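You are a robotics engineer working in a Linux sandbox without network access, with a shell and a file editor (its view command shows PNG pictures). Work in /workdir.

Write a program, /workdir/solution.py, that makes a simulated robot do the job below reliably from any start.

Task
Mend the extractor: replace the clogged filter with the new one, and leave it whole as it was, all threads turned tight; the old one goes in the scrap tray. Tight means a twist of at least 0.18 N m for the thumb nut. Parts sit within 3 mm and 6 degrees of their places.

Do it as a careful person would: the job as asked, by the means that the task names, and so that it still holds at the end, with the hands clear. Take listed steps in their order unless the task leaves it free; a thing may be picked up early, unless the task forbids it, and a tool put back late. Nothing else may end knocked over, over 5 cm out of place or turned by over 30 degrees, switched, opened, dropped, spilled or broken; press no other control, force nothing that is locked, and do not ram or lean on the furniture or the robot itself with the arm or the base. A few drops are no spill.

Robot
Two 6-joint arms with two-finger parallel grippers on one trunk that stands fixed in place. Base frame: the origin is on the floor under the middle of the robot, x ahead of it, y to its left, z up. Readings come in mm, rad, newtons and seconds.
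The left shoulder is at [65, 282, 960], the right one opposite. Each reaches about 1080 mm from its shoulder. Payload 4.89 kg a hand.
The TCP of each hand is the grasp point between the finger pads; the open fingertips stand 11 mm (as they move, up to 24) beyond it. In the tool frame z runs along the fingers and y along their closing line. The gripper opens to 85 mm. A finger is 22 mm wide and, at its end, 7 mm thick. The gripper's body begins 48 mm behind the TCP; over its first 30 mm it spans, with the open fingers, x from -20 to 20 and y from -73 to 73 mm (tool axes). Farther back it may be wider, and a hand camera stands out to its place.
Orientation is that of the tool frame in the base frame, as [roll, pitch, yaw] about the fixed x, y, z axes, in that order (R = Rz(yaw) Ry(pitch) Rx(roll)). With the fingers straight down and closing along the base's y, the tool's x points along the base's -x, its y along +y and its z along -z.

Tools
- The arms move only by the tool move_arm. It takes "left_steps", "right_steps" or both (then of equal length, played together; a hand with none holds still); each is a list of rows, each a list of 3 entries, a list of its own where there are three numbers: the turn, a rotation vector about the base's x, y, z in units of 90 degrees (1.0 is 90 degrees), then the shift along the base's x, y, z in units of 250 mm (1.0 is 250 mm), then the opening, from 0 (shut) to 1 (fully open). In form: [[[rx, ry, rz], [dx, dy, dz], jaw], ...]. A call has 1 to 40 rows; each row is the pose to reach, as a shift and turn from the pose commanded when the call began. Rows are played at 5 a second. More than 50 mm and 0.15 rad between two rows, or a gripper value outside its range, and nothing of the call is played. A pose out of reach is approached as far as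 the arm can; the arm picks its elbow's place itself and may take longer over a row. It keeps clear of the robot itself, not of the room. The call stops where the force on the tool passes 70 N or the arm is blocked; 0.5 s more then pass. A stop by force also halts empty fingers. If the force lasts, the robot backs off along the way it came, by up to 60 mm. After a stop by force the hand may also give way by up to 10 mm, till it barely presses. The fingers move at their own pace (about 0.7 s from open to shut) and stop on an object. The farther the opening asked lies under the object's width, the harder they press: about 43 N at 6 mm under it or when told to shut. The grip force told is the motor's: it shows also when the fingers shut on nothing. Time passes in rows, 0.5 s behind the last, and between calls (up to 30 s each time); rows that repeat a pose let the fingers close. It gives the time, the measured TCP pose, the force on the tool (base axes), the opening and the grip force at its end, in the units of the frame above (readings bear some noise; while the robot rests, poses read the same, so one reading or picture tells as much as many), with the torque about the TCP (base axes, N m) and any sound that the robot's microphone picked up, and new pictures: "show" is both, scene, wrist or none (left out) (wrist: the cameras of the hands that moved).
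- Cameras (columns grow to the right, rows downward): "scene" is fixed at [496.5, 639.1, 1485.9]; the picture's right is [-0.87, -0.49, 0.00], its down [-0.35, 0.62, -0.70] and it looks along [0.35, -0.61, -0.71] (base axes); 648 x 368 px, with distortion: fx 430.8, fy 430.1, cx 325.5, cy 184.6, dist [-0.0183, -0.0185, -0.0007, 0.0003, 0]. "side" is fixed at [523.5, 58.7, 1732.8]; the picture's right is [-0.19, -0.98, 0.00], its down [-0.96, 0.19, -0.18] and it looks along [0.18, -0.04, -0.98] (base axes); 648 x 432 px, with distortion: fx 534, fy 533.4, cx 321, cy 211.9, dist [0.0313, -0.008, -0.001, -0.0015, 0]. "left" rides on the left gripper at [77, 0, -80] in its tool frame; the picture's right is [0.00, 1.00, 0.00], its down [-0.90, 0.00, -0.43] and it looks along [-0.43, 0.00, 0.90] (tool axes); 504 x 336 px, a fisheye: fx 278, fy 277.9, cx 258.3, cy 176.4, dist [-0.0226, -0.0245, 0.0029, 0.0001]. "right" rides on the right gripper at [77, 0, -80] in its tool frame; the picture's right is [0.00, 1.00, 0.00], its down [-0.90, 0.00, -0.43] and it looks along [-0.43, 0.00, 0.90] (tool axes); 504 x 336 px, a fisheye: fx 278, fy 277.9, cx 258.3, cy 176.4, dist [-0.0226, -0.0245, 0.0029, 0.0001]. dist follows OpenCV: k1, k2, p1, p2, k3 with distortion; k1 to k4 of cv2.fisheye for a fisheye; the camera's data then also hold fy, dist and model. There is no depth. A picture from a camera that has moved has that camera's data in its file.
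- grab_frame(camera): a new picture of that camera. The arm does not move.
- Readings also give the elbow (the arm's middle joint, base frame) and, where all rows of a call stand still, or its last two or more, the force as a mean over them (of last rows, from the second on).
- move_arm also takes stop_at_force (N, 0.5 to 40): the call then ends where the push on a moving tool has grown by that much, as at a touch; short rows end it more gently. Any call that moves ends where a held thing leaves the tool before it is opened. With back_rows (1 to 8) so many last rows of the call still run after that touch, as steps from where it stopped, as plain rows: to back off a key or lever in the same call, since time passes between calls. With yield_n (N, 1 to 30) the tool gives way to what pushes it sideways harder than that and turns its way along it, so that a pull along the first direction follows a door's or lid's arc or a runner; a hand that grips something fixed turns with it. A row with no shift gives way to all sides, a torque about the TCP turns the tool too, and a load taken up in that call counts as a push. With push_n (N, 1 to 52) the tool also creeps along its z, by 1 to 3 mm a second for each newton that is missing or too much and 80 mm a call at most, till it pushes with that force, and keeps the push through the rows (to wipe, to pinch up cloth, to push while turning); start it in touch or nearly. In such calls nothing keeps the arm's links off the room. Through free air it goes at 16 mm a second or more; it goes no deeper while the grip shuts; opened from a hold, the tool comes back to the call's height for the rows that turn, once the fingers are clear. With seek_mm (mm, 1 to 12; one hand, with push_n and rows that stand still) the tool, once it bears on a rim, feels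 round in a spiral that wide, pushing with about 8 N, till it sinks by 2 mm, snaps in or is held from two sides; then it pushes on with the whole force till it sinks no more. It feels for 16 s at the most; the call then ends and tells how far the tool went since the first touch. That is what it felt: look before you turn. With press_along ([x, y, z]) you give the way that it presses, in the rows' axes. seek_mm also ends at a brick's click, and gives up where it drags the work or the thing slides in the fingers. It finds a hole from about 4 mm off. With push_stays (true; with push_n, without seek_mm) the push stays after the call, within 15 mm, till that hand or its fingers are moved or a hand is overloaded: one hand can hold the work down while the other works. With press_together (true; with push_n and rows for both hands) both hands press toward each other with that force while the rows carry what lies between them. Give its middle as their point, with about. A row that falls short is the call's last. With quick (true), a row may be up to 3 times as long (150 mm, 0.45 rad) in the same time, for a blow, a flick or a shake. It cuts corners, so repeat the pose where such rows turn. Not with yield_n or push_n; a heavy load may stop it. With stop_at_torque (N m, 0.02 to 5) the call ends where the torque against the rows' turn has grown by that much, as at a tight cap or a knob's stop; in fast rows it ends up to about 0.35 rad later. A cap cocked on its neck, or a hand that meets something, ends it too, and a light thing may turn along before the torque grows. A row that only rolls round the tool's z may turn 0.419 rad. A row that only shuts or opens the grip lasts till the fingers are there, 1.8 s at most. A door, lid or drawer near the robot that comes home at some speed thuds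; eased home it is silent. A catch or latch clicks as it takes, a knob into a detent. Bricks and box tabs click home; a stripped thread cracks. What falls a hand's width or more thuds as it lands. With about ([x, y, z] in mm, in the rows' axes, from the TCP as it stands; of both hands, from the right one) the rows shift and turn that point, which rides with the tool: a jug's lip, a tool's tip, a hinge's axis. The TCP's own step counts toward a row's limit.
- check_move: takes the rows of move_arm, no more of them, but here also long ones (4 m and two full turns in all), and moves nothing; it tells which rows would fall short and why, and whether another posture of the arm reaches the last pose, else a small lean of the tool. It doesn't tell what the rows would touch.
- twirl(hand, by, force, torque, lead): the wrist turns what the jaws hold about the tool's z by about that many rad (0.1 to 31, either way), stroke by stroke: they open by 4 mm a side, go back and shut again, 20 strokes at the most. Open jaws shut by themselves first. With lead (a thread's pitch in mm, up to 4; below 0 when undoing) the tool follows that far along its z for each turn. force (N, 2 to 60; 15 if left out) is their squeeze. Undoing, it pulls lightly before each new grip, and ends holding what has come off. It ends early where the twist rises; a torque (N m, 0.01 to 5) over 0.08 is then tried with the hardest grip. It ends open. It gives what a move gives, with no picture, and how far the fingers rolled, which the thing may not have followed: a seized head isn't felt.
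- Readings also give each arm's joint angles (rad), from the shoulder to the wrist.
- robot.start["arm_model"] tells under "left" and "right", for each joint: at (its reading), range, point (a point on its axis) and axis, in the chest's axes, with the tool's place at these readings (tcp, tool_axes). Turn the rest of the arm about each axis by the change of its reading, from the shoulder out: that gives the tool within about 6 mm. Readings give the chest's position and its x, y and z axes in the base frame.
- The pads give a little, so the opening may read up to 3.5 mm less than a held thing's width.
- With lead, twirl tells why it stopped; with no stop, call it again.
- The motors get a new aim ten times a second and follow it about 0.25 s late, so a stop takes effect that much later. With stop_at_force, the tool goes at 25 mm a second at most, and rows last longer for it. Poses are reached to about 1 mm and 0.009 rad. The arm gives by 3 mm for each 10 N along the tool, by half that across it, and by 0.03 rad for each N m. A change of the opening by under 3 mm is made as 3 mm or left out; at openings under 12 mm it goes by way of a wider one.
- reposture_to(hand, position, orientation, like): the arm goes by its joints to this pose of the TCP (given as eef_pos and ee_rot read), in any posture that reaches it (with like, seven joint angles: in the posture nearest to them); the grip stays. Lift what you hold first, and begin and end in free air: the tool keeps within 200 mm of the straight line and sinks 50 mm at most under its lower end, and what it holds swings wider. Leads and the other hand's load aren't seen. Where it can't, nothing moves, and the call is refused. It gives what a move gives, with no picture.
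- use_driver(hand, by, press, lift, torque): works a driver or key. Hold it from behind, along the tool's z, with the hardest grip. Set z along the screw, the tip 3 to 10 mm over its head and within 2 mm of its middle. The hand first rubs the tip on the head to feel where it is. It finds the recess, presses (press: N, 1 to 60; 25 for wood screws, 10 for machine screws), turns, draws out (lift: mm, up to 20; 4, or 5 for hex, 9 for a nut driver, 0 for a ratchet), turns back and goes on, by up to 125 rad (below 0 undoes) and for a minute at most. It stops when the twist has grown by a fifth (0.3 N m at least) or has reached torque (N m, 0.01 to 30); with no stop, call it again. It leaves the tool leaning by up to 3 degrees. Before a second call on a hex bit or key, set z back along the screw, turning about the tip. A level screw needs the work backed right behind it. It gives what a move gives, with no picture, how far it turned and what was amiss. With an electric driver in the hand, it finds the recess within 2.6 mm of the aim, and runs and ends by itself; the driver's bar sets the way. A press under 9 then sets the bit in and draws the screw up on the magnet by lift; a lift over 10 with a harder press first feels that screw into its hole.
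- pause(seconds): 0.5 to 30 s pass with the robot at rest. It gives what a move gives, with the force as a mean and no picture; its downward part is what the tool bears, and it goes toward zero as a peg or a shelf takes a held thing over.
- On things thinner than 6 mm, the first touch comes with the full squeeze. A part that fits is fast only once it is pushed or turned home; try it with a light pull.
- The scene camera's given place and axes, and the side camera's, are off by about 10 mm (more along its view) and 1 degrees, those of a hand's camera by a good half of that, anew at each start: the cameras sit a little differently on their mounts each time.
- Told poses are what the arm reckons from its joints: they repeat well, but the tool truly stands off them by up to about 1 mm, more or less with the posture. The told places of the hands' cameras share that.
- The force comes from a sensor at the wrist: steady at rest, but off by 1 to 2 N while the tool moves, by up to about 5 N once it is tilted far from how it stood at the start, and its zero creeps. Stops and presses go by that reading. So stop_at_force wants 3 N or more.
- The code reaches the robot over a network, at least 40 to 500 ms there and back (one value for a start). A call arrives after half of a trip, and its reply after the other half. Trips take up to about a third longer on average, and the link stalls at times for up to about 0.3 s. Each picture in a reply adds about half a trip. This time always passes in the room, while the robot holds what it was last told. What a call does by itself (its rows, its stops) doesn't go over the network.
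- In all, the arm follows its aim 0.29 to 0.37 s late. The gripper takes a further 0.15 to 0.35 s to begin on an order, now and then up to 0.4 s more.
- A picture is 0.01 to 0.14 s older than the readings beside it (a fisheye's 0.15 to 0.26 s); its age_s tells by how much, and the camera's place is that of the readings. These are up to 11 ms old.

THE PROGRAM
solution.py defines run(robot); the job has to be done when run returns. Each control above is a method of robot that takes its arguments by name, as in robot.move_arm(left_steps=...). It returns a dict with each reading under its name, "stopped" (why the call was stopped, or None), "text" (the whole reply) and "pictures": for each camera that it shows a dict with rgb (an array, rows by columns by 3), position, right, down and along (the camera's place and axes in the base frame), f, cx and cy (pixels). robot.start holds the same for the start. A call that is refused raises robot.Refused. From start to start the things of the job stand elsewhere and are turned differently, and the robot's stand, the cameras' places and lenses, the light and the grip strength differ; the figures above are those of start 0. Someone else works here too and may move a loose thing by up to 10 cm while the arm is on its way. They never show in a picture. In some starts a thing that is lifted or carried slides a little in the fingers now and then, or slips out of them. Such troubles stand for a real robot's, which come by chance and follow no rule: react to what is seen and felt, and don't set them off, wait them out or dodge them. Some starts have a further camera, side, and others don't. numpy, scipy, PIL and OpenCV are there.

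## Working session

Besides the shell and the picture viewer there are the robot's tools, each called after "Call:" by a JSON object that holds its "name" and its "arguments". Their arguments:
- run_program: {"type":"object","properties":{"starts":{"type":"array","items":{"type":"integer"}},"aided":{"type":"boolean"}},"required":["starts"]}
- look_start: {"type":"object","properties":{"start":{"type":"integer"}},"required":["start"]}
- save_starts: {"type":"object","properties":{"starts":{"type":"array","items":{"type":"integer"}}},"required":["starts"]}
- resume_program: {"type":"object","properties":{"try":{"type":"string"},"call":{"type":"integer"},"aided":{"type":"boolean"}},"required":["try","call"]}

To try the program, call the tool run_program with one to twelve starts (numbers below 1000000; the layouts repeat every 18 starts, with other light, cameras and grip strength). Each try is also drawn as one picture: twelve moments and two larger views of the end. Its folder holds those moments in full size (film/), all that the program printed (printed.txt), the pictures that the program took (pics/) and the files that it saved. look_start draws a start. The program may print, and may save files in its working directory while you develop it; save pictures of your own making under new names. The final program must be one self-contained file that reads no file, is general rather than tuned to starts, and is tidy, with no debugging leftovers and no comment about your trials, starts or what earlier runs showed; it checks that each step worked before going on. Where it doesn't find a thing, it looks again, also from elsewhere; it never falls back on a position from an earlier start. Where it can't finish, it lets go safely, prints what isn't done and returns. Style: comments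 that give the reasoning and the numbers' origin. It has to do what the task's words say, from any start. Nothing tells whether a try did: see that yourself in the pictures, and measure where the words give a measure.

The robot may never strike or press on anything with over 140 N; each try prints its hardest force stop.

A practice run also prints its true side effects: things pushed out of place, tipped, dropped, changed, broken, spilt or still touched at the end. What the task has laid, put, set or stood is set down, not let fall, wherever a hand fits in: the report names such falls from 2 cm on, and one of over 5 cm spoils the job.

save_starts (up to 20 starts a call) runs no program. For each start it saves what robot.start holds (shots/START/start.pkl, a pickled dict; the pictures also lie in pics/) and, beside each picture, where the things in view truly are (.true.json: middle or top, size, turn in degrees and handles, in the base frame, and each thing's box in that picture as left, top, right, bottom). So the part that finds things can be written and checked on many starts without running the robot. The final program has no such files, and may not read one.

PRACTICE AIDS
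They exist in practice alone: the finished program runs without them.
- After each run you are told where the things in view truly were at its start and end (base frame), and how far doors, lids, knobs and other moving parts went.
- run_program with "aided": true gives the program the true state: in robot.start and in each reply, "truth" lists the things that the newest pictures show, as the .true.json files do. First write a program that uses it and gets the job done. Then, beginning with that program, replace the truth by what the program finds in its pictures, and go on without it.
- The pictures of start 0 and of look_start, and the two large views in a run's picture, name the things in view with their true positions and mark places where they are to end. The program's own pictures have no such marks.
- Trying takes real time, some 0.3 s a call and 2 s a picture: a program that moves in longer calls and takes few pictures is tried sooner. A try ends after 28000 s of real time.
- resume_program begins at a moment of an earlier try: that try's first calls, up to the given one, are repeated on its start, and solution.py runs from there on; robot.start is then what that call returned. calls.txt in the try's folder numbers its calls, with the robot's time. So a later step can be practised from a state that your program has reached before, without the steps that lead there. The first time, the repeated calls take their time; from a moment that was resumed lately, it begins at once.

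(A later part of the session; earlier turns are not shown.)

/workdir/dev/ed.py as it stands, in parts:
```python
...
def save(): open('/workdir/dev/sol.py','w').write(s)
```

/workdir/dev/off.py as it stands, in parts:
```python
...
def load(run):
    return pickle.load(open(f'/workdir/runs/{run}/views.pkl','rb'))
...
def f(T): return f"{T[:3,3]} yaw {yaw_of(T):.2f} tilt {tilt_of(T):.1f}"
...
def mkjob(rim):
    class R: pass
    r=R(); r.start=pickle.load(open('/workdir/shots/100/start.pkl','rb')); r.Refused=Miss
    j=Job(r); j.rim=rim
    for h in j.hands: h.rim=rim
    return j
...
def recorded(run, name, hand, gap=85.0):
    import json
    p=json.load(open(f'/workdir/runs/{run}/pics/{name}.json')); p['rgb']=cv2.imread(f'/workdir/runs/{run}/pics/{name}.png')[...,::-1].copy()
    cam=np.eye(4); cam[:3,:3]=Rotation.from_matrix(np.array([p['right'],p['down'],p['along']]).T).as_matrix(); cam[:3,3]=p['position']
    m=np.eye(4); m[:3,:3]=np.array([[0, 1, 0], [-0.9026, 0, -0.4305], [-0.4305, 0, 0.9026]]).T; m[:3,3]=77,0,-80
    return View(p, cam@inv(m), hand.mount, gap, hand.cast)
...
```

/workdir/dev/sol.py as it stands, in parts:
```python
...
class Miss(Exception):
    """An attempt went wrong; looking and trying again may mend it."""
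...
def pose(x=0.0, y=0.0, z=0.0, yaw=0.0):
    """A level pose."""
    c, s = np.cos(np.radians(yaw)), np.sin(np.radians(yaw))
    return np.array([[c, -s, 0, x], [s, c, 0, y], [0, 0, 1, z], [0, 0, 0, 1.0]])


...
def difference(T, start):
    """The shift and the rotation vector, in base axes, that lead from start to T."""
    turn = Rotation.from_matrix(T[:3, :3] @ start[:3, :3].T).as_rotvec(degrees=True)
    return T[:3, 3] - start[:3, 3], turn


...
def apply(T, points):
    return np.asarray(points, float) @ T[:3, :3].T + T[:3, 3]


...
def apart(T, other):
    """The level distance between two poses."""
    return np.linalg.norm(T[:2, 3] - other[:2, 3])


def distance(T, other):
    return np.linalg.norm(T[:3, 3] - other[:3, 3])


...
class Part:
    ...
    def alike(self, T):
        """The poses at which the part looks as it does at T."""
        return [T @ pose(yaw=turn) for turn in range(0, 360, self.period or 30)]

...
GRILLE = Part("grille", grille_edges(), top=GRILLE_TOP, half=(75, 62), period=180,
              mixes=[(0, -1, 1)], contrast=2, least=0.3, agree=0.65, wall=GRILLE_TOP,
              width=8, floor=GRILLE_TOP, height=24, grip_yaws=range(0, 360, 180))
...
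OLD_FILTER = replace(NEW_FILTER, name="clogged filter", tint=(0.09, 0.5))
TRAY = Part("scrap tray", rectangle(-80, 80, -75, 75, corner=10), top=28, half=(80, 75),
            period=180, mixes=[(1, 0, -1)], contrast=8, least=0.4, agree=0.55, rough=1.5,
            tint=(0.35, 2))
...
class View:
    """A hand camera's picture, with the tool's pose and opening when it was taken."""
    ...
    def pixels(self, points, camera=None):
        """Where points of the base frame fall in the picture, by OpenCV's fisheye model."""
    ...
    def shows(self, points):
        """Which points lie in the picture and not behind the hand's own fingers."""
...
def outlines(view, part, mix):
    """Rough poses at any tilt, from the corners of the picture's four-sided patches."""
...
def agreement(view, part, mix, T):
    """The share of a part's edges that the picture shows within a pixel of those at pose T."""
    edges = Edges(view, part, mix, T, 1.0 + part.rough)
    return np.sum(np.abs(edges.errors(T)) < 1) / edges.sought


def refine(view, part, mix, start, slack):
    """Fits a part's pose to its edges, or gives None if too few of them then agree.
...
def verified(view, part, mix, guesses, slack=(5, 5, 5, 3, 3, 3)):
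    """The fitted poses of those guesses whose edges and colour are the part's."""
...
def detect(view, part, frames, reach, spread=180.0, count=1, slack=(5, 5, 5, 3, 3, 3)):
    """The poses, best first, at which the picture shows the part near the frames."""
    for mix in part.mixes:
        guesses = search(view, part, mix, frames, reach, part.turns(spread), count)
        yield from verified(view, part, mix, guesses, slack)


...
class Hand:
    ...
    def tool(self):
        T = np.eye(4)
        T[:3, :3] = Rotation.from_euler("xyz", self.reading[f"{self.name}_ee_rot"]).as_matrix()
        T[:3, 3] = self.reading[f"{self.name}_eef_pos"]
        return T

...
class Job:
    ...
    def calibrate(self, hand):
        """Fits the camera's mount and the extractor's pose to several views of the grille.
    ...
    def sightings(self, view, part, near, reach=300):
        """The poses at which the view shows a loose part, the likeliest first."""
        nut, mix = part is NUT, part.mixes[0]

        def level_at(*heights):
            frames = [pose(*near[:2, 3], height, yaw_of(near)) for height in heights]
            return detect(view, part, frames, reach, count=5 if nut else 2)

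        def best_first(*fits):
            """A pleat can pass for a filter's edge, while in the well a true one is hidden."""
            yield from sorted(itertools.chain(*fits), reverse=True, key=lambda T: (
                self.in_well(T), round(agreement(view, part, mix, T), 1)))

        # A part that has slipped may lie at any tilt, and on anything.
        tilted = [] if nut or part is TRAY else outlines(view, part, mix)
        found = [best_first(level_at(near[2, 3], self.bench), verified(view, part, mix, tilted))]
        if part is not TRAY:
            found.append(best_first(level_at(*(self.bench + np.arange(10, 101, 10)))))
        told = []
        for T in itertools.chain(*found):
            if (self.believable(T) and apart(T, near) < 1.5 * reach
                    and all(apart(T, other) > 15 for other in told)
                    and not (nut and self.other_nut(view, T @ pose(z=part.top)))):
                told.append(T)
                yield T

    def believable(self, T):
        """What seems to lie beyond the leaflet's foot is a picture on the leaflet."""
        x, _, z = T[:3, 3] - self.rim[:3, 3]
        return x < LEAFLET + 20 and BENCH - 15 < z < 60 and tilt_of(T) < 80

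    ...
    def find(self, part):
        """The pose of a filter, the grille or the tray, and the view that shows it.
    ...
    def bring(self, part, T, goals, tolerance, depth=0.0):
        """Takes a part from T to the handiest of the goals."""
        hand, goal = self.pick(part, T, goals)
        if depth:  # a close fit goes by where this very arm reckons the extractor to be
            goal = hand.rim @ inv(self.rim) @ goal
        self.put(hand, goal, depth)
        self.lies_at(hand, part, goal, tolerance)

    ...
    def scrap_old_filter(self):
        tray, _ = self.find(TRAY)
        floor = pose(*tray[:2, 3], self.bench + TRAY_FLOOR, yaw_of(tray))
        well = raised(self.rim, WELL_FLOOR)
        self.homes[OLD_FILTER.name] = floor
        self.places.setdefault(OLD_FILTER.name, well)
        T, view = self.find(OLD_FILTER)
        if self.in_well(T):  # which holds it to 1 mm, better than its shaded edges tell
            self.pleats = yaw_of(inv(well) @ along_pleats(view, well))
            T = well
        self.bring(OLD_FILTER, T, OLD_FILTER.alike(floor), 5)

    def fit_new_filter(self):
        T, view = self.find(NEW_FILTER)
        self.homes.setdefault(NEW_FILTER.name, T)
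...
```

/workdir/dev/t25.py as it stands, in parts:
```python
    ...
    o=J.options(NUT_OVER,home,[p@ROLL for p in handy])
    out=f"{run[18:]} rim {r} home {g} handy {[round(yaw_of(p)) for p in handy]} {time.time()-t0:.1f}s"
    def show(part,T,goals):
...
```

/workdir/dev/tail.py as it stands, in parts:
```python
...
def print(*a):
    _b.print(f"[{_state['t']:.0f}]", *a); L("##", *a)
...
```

View /workdir/runs/033_start3013/film.png

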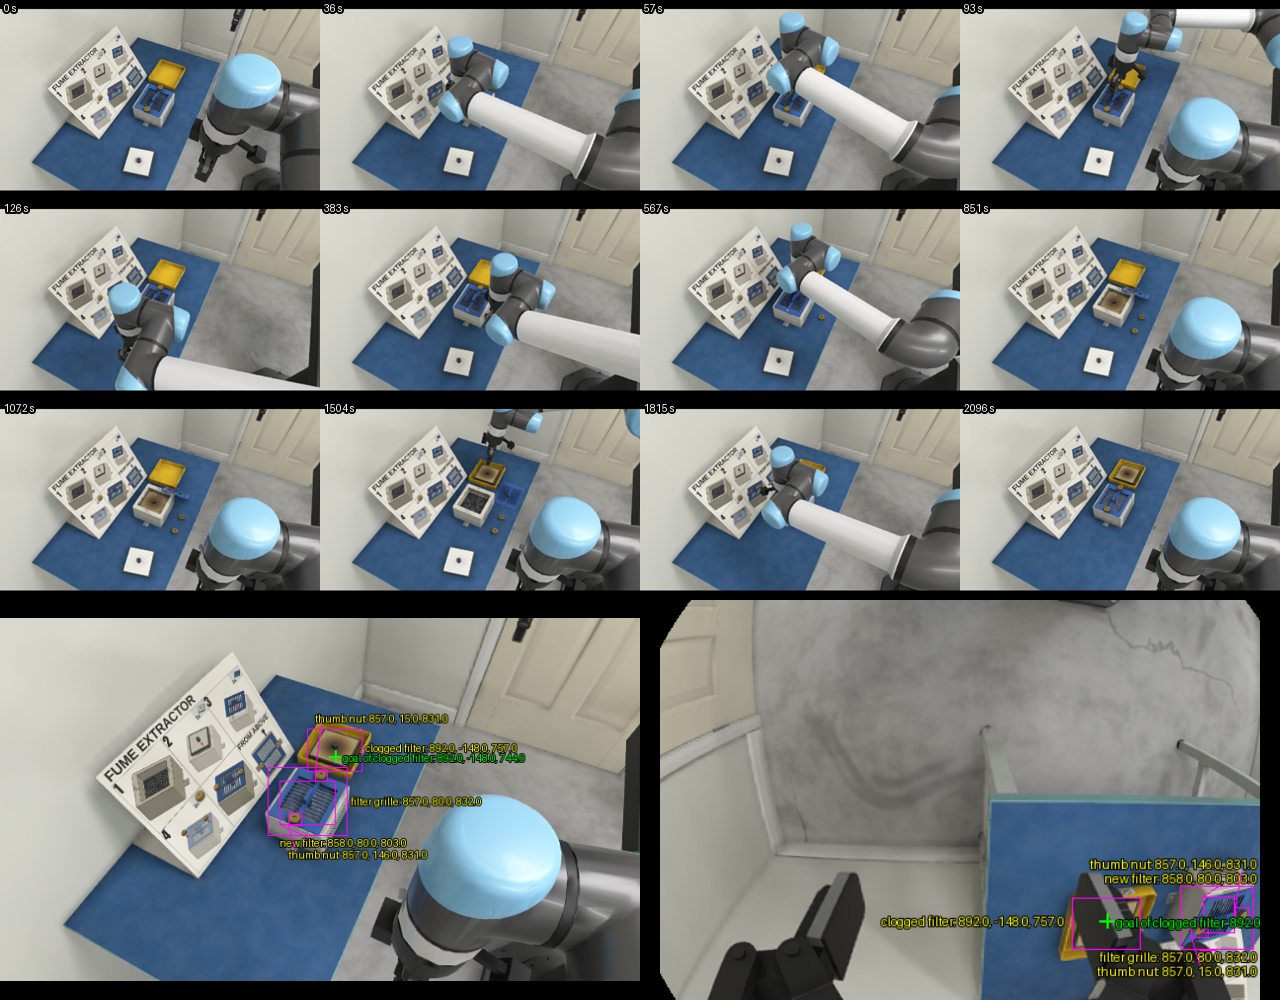

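```bash
cd /workdir && python - <<'E'
import cv2, numpy as np
n="174_left 178_right 181_left 185_right 188_left 192_right 200_left 203_left 248_right 251_left 255_right 257_right".split()
ims=[]
for k in n:
    im=cv2.imread(f'runs/033_start3013/pics/{k}.png'); im=cv2.resize(im,None,fx=0.8,fy=0.8,interpolation=cv2.INTER_AREA); cv2.putText(im,k,(5,15),0,0.5,(0,0,255),1); ims.append(im)
cv2.imwrite('dev/g.png',np.vstack([np.hstack(ims[r:r+3]) for r in range(0,12,3)]))
E
sed -n 300,492p dev/sol.py
```

```text
def sample(image, pixels):
    pixels = pixels.astype(np.float32)
    return cv2.remap(image, pixels[..., 0], pixels[..., 1], cv2.INTER_CUBIC,
                     borderMode=cv2.BORDER_REPLICATE)


def plane_grid(frame, half, step):
    """Points of a frame's xy plane; x runs down the rows and y along the columns."""
    xs, ys = (np.arange(-round(h / step), round(h / step) + 1) * step for h in half)
    x, y = np.meshgrid(xs, ys, indexing="ij")
    return apply(frame, np.stack([x, y, np.zeros_like(x)], -1))


def search(view, part, mix, frames, reach, turns, count=1):
    """The best separate matches for a part lying in the plane of any of the frames.

    The picture is flattened onto the plane of the part's face. A match's score is the share
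    of the part's edges that meet a colour step of the right direction there, so neither
    the light's strength nor its colour matters.
    """
    step = 1.0 if reach < 40 or part.radius < 20 else 2.0  # mm a cell
    rim = int(part.radius / step) + 2
    half = (round(reach / step) + rim) * step
    image = view.rgb @ mix
    kernels = []
    for turn in turns:
        kernel = np.zeros((2 * rim + 1, 2 * rim + 1, 3), np.float32)
        cells = np.round(apply(pose(yaw=turn), part.points)[:, :2] / step).astype(int) + rim
        weights = apply(pose(z=1, yaw=turn), part.normals) / len(cells)
        np.add.at(kernel, tuple(cells.T), weights)
        kernels.append((turn, kernel[..., :2].copy(), kernel[..., 2].copy()))
    matches = []
    for frame in frames:
        grid = plane_grid(frame @ pose(z=part.top), (half, half), step)
        shown = view.shows(grid).astype(np.float32)
        flat = cv2.GaussianBlur(sample(image, view.pixels(grid)), (0, 0), 1.0)
        slope = -np.stack(np.gradient(flat), -1)
        slope *= (shown / (np.linalg.norm(slope, axis=-1) + part.contrast / 2))[..., None]
        for turn, normals, presence in kernels:
            seen = cv2.matchTemplate(shown, presence, cv2.TM_CCORR)
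            # The floor of 0.6 keeps a mostly hidden part from scoring well.
            scores = cv2.matchTemplate(slope, normals, cv2.TM_CCORR) / np.maximum(seen, 0.6)
            for _ in range(count):
                cell = np.unravel_index(scores.argmax(), scores.shape)
                x, y = (np.array(cell) - np.array(scores.shape) // 2) * step
                matches.append((scores[cell], frame @ pose(x, y, 0, turn)))
                cv2.circle(scores, (int(cell[1]), int(cell[0])), rim, -1.0, -1)
    best = []
    for score, T in sorted(matches, key=lambda match: -match[0]):
        if score > part.least and all(apart(T, other) > part.radius for other in best):
            best.append(T)
    return best[:count]


def outlines(view, part, mix):
    """Rough poses at any tilt, from the corners of the picture's four-sided patches."""
    lens = view.lens
    matrix = np.array([[lens["f"], 0, lens["cx"]], [0, lens["fy"], lens["cy"]], [0, 0, 1]])
    x, y = np.abs(part.points[:, :2]).max(0)
    face = np.array([[x, y, 0], [x, -y, 0], [-x, -y, 0], [-x, y, 0]])
    image = cv2.GaussianBlur(view.rgb @ mix, (0, 0), 1.0)
    for threshold in np.linspace(image.max(), image.min(), 28)[2:-2]:
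        for patch in cv2.findContours(np.uint8(image > threshold), cv2.RETR_LIST,
                                      cv2.CHAIN_APPROX_SIMPLE)[0]:
            if not 2000 < cv2.contourArea(patch) < 60000:  # pixels, from 350 to 150 mm away
                continue
            hull = cv2.convexHull(cv2.fisheye.undistortPoints(
                patch.astype(np.float32), matrix, np.array(lens["dist"])))
            if len(hull) < 5:
                continue
            corners = cv2.approxPolyN(hull, 4).reshape(4, 2).astype(float)
            for first in range(part.period // 90):
                _, turns, shifts, errors = cv2.solvePnPGeneric(
                    face, np.roll(corners, first, 0), np.eye(3), None, flags=cv2.SOLVEPNP_IPPE)
                for turn, shift, error in zip(turns, shifts, errors):
                    if error * lens["f"] < 4:
                        T = view.camera @ nudge([*shift[:, 0], *np.degrees(turn[:, 0])])
                        yield T @ pose(z=-part.top)


class Edges:
    """The steepest colour steps within span mm of the edges of a part at pose T."""

    def __init__(self, view, part, mix, T, span):
        points, normals = apply(T, part.points), part.normals @ T[:3, :3].T
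        # A side wall that faces the camera smears the step, so such edges are left out.
        sight = view.camera[:3, 3] - points
        smear = part.wall * np.sum(sight * normals, 1) / np.abs(sight @ T[:3, 2])
        use = (smear < 0.4) & view.shows(points + span * normals)
        use &= view.shows(points - span * normals)

        at = view.pixels(points)
        tangent = view.pixels(points + np.cross(T[:3, 2], normals)) - at
        tangent /= np.linalg.norm(tangent, axis=1, keepdims=True) + 1e-9
        across = tangent[:, ::-1] * [1, -1]
        per_mm = np.sum((view.pixels(points + normals) - at) * across, 1)
        across *= np.sign(per_mm)[:, None]
        limit = np.clip(span * np.abs(per_mm), 1.5, 10.0)

        offsets = np.arange(-12.0, 12.1, 0.5)
        line = at[:, None] + offsets[:, None] * across[:, None]
        image = view.linear @ mix
        level = np.mean([sample(image, line + k * tangent[:, None]) for k in (-1, 0, 1)], 0)
        slope = (level[:, :-4] + level[:, 1:-3] - level[:, 3:-1] - level[:, 4:]) / 3
        offsets = offsets[2:-2]
        peak = np.where(np.abs(offsets) <= limit[:, None], slope, -np.inf).argmax(1)
        before, top, after = (slope[np.arange(len(at)), peak + k] for k in (-1, 0, 1))
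        good = use & (top > part.contrast) & (top >= before) & (top >= after)
        # The vertex of the parabola through the three slopes around the peak.
        shift = offsets[peak] + 0.25 * (after - before) / np.maximum(2 * top - before - after, 1e-6)

        self.view, self.sought = view, max(use.sum(), 0.25 * len(use))
        self.points, self.found = part.points[good], (at + shift[:, None] * across)[good]
        self.across = (across / np.maximum(1, part.rough * np.abs(per_mm))[:, None])[good]

    def errors(self, T, camera=None):
        """How far, in pixels, the steps lie from the edges of the part at pose T."""
        return np.sum((self.view.pixels(apply(T, self.points), camera) - self.found)
                      * self.across, 1)


def solve(residuals, start):
    """Least squares in which edges over half a pixel off count less and less."""
    return start + least_squares(lambda step: residuals(start + step), np.zeros(len(start)),
                                 loss="cauchy", f_scale=0.5, max_nfev=25).x


def agreement(view, part, mix, T):
    """The share of a part's edges that the picture shows within a pixel of those at pose T."""
    edges = Edges(view, part, mix, T, 1.0 + part.rough)
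    return np.sum(np.abs(edges.errors(T)) < 1) / edges.sought


def refine(view, part, mix, start, slack):
    """Fits a part's pose to its edges, or gives None if too few of them then agree.

    slack tells how far each of the six freedoms is likely to be off. A seventh unknown is
    the glow, in pixels, by which bright faces look wider than they are.
    """
    scale, x, T = np.append(slack, 0.3), np.zeros(7), start
    for span in (3.0, 1.5, 1.0):
        edges = Edges(view, part, mix, T, span + part.rough)

        def residuals(x):
            *six, glow = x * scale
            return np.append(edges.errors(start @ nudge(six)) + glow, 0.3 * x)

        x = solve(residuals, x)
        T = start @ nudge((x * scale)[:6])
    return T if agreement(view, part, mix, T) > part.agree else None


def verified(view, part, mix, guesses, slack=(5, 5, 5, 3, 3, 3)):
    """The fitted poses of those guesses whose edges and colour are the part's."""
    for guess in guesses:
        T = refine(view, part, mix, guess, slack)
        inside = part.points * [0.85, 0.85, 1]
        if T is not None and part.tint[0] < view.tint(apply(T, inside)) < part.tint[1]:
            yield T


def detect(view, part, frames, reach, spread=180.0, count=1, slack=(5, 5, 5, 3, 3, 3)):
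    """The poses, best first, at which the picture shows the part near the frames."""
    for mix in part.mixes:
        guesses = search(view, part, mix, frames, reach, part.turns(spread), count)
        yield from verified(view, part, mix, guesses, slack)


def along_pleats(view, T):
    """A filter's pose, turned by a quarter if need be, so that its pleats run along x."""
    grid = plane_grid(T @ pose(z=NEW_FILTER.top), (44, 44), 0.5)
    medium = view.shows(grid) & (np.linalg.norm(grid - grid.mean((0, 1)), axis=-1) > 28)
    flat = cv2.GaussianBlur(sample(view.rgb[..., 1], view.pixels(grid)), (0, 0), 1.0)
    along_x, along_y = (np.abs(slope)[medium].mean() for slope in np.gradient(flat))
    return T if along_x < along_y else T @ pose(yaw=90)


def shows_boss(view, face):
    """Whether a nut's face is its underside.

    Close up, the plain top varies by up to 0.27 of its brightness; the boss's glints and
    shade make that 0.55 or more.
    """
    ring = [[(x, y, 0) for x, y, _, _ in circle(radius, 36)] for radius in np.arange(5, 10.1, 0.5)]
    red = sample(cv2.GaussianBlur(view.rgb[..., 0], (0, 0), 0.7), view.pixels(apply(face, ring)))
    low, middle, high = np.percentile(red, [2, 50, 98])
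    return high - low > 0.4 * middle


# ---------------------------------------------------------------------------- one arm
```

View /workdir/dev/g.png

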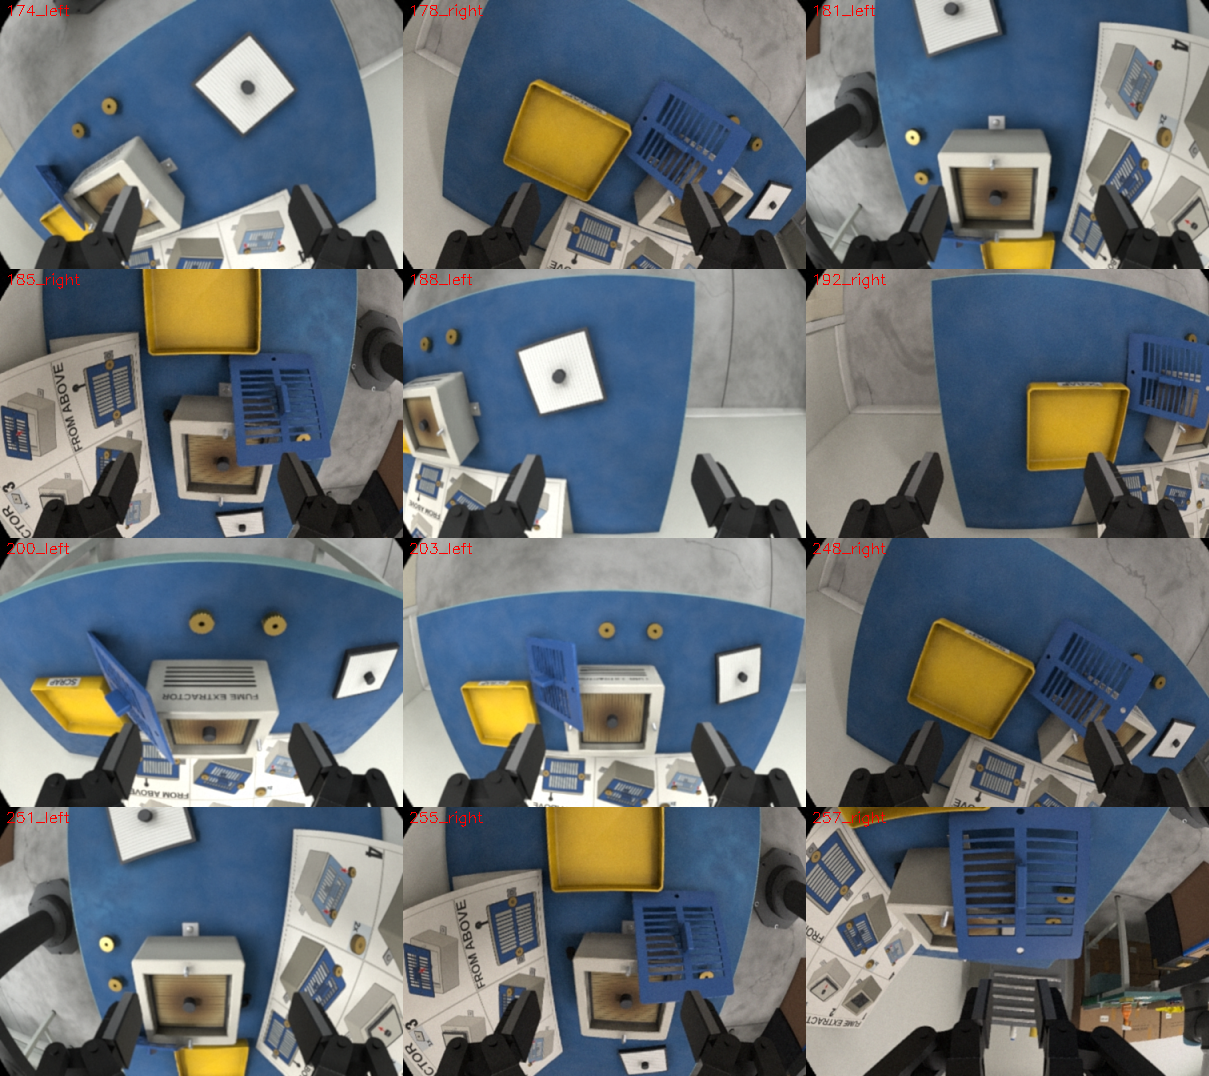

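```bash
cd /workdir && cat > dev/t3013.py <<'E'
from off import *
import os
run='033_start3013'
names=sorted(n[:-4] for n in os.listdir(f'/workdir/runs/{run}/pics') if n.endswith('png') and not n.startswith('000'))
j=mkjob(pose(857,80,820,90)); it=iter(names[2:])
j.look_from=lambda hand,*a,**k: recorded(run,next(it),hand)
for h in j.hands: j.calibrate(h)
del j.look_from
H={h.name:h for h in j.hands}
V={n:recorded(run,n,H[n.split('_')[1]]) for n in names if 167<=int(n[:3])<=256}
pickle.dump((j.rim,{n:(v.lens,v.tool,H[n.split('_')[1]].mount,v.cast) for n,v in V.items()}),open('/workdir/dev/v3013.pkl','wb'))
ref=next(verified(V['255_right'],GRILLE,GRILLE.mixes[0],outlines(V['255_right'],GRILLE,GRILLE.mixes[0])))
print('ref',f(ref)); np.save('/workdir/dev/ref3013.npy',ref)
for n,v in V.items():
    vis=v.shows(apply(ref,GRILLE.points)).mean()
    facing=(lambda s:s@ref[:3,2]/np.linalg.norm(s))(v.camera[:3,3]-ref[:3,3])
    if vis<0.7 or facing<0.3: continue
    g=list(outlines(v,GRILLE,GRILLE.mixes[0]))
    near=[round(distance(T,ref)) for T in g if distance(T,ref)<60]
    r=refine(v,GRILLE,GRILLE.mixes[0],ref,(5,5,5,3,3,3))
    print(n,f'vis {vis:.2f} facing {facing:.2f} guesses {len(g)} near {near} agree@ref {agreement(v,GRILLE,GRILLE.mixes[0],ref if r is None else r):.2f}', r is not None, len(list(verified(v,GRILLE,GRILLE.mixes[0],g))))
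v=V['185_right']; a=cv2.GaussianBlur(v.rgb@GRILLE.mixes[0],(0,0),1.0); b=a/(cv2.GaussianBlur(v.rgb.sum(2),(0,0),1.0)+30)
v2=V['178_right']; c=cv2.GaussianBlur(v2.rgb@GRILLE.mixes[0],(0,0),1.0); d=c/(cv2.GaussianBlur(v2.rgb.sum(2),(0,0),1.0)+30)
N=lambda x: np.uint8(np.clip(x/x.max(),0,1)**2*255)
cv2.imwrite('/workdir/dev/g.png',np.vstack([np.hstack([N(a),N(b)]),np.hstack([N(c),N(d)])]))
E
cd dev && python t3013.py
```

```text
ref [784.83 -14.   799.52] yaw 92.90 tilt 46.5
167_left vis 1.00 facing 0.43 guesses 22 near [] agree@ref 0.56 False 0
169_left vis 0.95 facing 0.43 guesses 37 near [] agree@ref 0.72 True 2
172_left vis 0.98 facing 0.39 guesses 25 near [] agree@ref 0.53 False 0
178_right vis 0.93 facing 0.94 guesses 17 near [] agree@ref 0.94 True 1
185_right vis 0.96 facing 0.90 guesses 20 near [10] agree@ref 0.90 True 2
192_right vis 0.91 facing 0.98 guesses 28 near [] agree@ref 0.94 True 0
194_right vis 0.93 facing 0.98 guesses 8 near [] agree@ref 0.93 True 2
203_left vis 1.00 facing 0.43 guesses 19 near [2, 40] agree@ref 0.57 False 0
208_left vis 0.99 facing 0.39 guesses 27 near [] agree@ref 0.58 False 0
214_right vis 0.93 facing 0.94 guesses 15 near [] agree@ref 0.93 True 0
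220_right vis 0.96 facing 0.90 guesses 16 near [11] agree@ref 0.89 True 2
227_right vis 0.91 facing 0.98 guesses 27 near [] agree@ref 0.94 True 0
229_right vis 0.93 facing 0.98 guesses 12 near [] agree@ref 0.91 True 2
238_left vis 1.00 facing 0.43 guesses 18 near [] agree@ref 0.57 False 0
240_left vis 1.00 facing 0.30 guesses 14 near [] agree@ref 0.32 False 2
243_left vis 0.99 facing 0.39 guesses 23 near [] agree@ref 0.58 False 0
248_right vis 0.93 facing 0.94 guesses 15 near [] agree@ref 0.93 True 0
255_right vis 0.96 facing 0.90 guesses 16 near [5] agree@ref 0.88 True 4
```

View /workdir/dev/g.png

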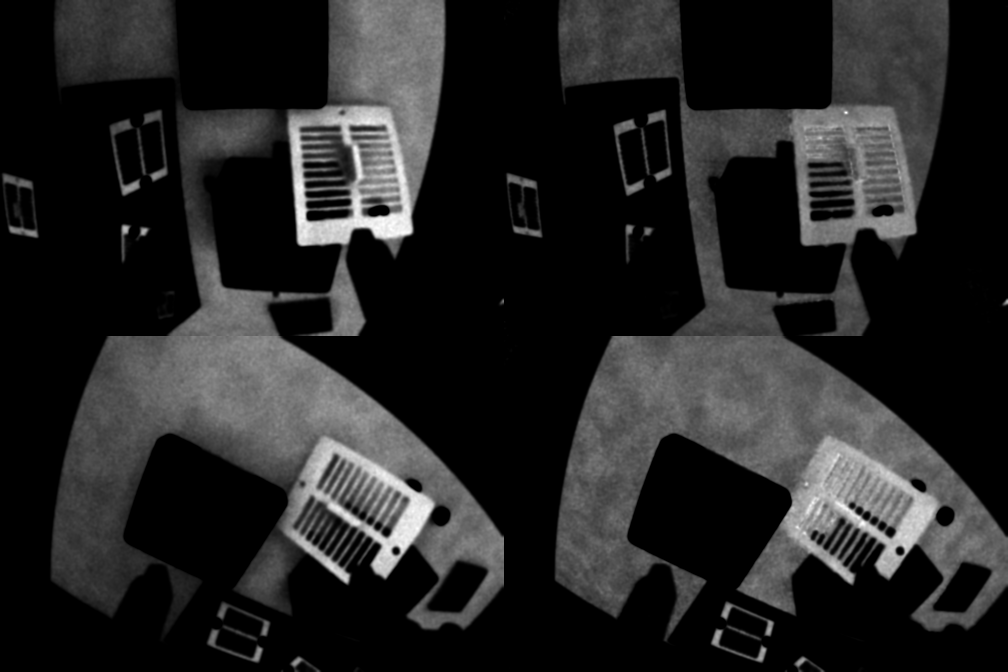

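```bash
cd /workdir/dev && cat > t3013b.py <<'E'
from off import *
import inspect, time
rim,D=pickle.load(open('v3013.pkl','rb')); ref=np.load('ref3013.npy')
V={n:View(l,t,m,85.0,c) for n,(l,t,m,c) in D.items()}
j=mkjob(rim); mix=GRILLE.mixes[0]
src=inspect.getsource(sol.outlines)
for lim in (4,8,14):
    ns=dict(vars(sol)); exec(src.replace('< 4:',f'< {lim}:'),ns); ol=ns['outlines']
    out=[]; t0=time.time()
    for n,v in V.items():
        g=[T for T in ol(v,GRILLE,mix) if j.believable(T)]
        near=[(round(distance(T,ref)),round(np.degrees(np.arccos(min(1,T[:3,2]@ref[:3,2]))))) for T in g if distance(T,ref)<60]
        fits=[F for T in g for F in detect(v,GRILLE,[T@pose(z=h) for h in (-10,0,10)],14,6)]
        fits=[F for F in fits if j.believable(F)]
        if g or fits: out.append(f"{n} g{len(g)} {near[:4]} -> {[(round(distance(F,ref),1),round(agreement(v,GRILLE,mix,F),2)) for F in fits][:4]}")
    print(lim, f'{time.time()-t0:.1f}s'); print('\n'.join(o for o in out if not o.endswith('[] -> []')))
E
python t3013b.py
```

```text
4 66.8s
185_right g1 [(10, 22)] -> [(np.float64(0.3), np.float64(0.9))]
203_left g4 [(2, 0), (40, 12)] -> []
220_right g1 [(11, 21)] -> [(np.float64(0.3), np.float64(0.89))]
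255_right g1 [(5, 8)] -> [(np.float64(0.0), np.float64(0.88))]
8 121.0s
167_left g12 [(56, 10)] -> []
169_left g43 [(9, 5)] -> []
172_left g10 [(38, 6)] -> []
178_right g43 [(19, 36)] -> [(np.float64(0.6), np.float64(0.95))]
185_right g3 [(10, 22), (11, 34)] -> [(np.float64(0.3), np.float64(0.9))]
200_left g40 [(3, 5), (9, 7)] -> []
203_left g7 [(2, 0), (40, 12)] -> []
214_right g45 [(22, 32)] -> [(np.float64(0.6), np.float64(0.93))]
220_right g3 [(11, 21), (11, 35)] -> [(np.float64(0.3), np.float64(0.89))]
227_right g35 [(54, 37)] -> []
235_left g42 [(6, 5), (10, 6)] -> []
238_left g11 [(41, 7), (52, 18)] -> []
248_right g44 [(21, 34)] -> [(np.float64(1.0), np.float64(0.93))]
255_right g3 [(5, 8), (10, 46)] -> [(np.float64(0.0), np.float64(0.88))]
14 197.4s
167_left g61 [(56, 10), (55, 22)] -> []
169_left g66 [(32, 16), (9, 5)] -> []
172_left g27 [(38, 6), (52, 18)] -> []
178_right g48 [(19, 36), (25, 48)] -> [(np.float64(0.6), np.float64(0.95)), (np.float64(1.7), np.float64(0.93))]
185_right g14 [(56, 75), (10, 22), (11, 34), (34, 65)] -> [(np.float64(0.3), np.float64(0.9))]
200_left g40 [(3, 5), (9, 7)] -> []
203_left g48 [(2, 0), (40, 12)] -> []
206_left g57 [] -> [(np.float64(15.9), np.float64(0.84))]
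208_left g30 [(45, 11)] -> []
214_right g50 [(22, 32), (24, 46), (38, 51)] -> [(np.float64(0.6), np.float64(0.93))]
220_right g14 [(11, 21), (11, 35), (33, 65)] -> [(np.float64(0.3), np.float64(0.89))]
227_right g54 [(44, 32), (54, 37)] -> []
235_left g42 [(6, 5), (10, 6)] -> []
238_left g54 [(41, 7), (52, 18)] -> []
243_left g26 [(19, 6), (18, 16)] -> []
248_right g52 [(38, 53), (21, 34), (23, 49)] -> [(np.float64(1.0), np.float64(0.93))]
255_right g15 [(5, 8), (10, 46), (36, 29), (37, 66)] -> [(np.float64(0.0), np.float64(0.88))]
```

```bash
cd /workdir && python - <<'E'
s=open('dev/sol.py').read()
def rep(a,b):
    global s
    assert s.count(a)==1,a
    s=s.replace(a,b)
rep('''def outlines(view, part, mix):
    """Rough poses at any tilt, from the corners of the picture's four-sided patches."""
''','''def outlines(view, part, mix, misfit=4):
    """Rough poses at any tilt, from four-sided patches whose corners fit to so many pixels."""
''')
rep('''error * lens["f"] < 4:''','''error * lens["f"] < misfit:''')
rep('''        # A part that has slipped may lie at any tilt, and on anything.
''','''        def searched_aslant():
            """With a corner hidden, the grille's outline can be a whole 10 mm bar off."""
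            tried = []
            for T in filter(self.believable, outlines(view, part, mix, misfit=8)):
                if all(np.linalg.norm(difference(T, other)) > 4 for other in tried):
                    tried.append(T)
                    yield from detect(view, part, [T @ pose(z=z) for z in (-10, 0, 10)], 14, 6)

        # A part that has slipped may lie at any tilt, and on anything.
''')
rep('''            found.append(best_first(level_at(*(self.bench + np.arange(10, 101, 10)))))
''','''            found.append(best_first(level_at(*(self.bench + np.arange(10, 101, 10)))))
        if part is GRILLE:
            found.append(best_first(searched_aslant()))
''')
rep('''        self.bring(OLD_FILTER, T, OLD_FILTER.alike(floor), 5)
''','''        self.bring(OLD_FILTER, T, OLD_FILTER.alike(floor), 5)
        if apart(self.find(TRAY)[0], tray) > 15:  # the filter has about that much room in it
            raise Miss("the scrap tray has been moved")
''')
open('dev/sol.py','w').write(s)
E
cd dev && cat > t3013c.py <<'E'
from off import *
import time
rim,D=pickle.load(open('v3013.pkl','rb')); ref=np.load('ref3013.npy')
V={n:View(l,t,m,85.0,c) for n,(l,t,m,c) in D.items()}
j=mkjob(rim)
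for n,v in V.items():
    t0=time.time(); near=pose(*v.tool[:2,3],740,90)
    o=[(round(float(distance(F,ref)),1),round(float(agreement(v,GRILLE,GRILLE.mixes[0],F)),2)) for F in j.sightings(v,GRILLE,near)]
    print(n,f'{time.time()-t0:.0f}s',o,end=' | ')
E
python t3013c.py
```

```text
Still running in the background as job /tmp/bash_jobs.1000/37766d4f4241 (pid 8957).
```

```bash
cd /workdir; J=/tmp/bash_jobs.1000/37766d4f4241; cat $J/rc 2>/dev/null; cat $J/stdout $J/stderr; ps aux | grep t3013c | head -3; cmp solution.py dev/sol_v8.py && echo "solution = v8"; diff dev/sol_v8.py dev/sol.py; uptime; nproc
```

```text
0
167_left 24s [] | 169_left 32s [] | 172_left 24s [] | 174_left 21s [] | 178_right 27s [(0.6, 0.95)] | 181_left 19s [] | 185_right 17s [(0.3, 0.9)] | 188_left 17s [] | 192_right 28s [] | 194_right 18s [] | 198_left 20s [] | 200_left 33s [] | 203_left 22s [] | 206_left 27s [] | 208_left 24s [] | 210_left 19s [] | 214_right 26s [(0.6, 0.93)] | 217_left 18s [] | 220_right 21s [(0.3, 0.89)] | 224_left 20s [] | 227_right 28s [] | 229_right 19s [] | 233_left 18s [] | 235_left 31s [] | 238_left 20s [] | 240_left 23s [] | 243_left 20s [] | 245_left 17s [] | 248_right 23s [(1.0, 0.93)] | 251_left 15s [] | 255_right 19s [(0.0, 0.88)] | agent     9091  0.0  0.0   4320  2680 ?        S    01:08   0:00 grep t3013c
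solution = v8
356,357c356,357
< def outlines(view, part, mix):
<     """Rough poses at any tilt, from the corners of the picture's four-sided patches."""
---
> def outlines(view, part, mix, misfit=4):
>     """Rough poses at any tilt, from four-sided patches whose corners fit to so many pixels."""
377c377
<                     if error * lens["f"] < 4:
---
>                     if error * lens["f"] < misfit:
863a864,871
>         def searched_aslant():
>             """With a corner hidden, the grille's outline can be a whole 10 mm bar off."""
>             tried = []
>             for T in filter(self.believable, outlines(view, part, mix, misfit=8)):
>                 if all(np.linalg.norm(difference(T, other)) > 4 for other in tried):
>                     tried.append(T)
>                     yield from detect(view, part, [T @ pose(z=z) for z in (-10, 0, 10)], 14, 6)
> 
868a877,878
>         if part is GRILLE:
>             found.append(best_first(searched_aslant()))
1305a1316,1317
>         if apart(self.find(TRAY)[0], tray) > 15:  # the filter has about that much room in it
>             raise Miss("the scrap tray has been moved")
 01:08:07 up 18:23,  0 users,  load average: 0.03, 0.28, 0.53
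2
```

```bash
cd /workdir && cp dev/sol.py dev/sol_v9.py && cp dev/sol.py solution.py && python -m py_compile solution.py && awk 'length>100' solution.py | wc -l
```

```text
0
```

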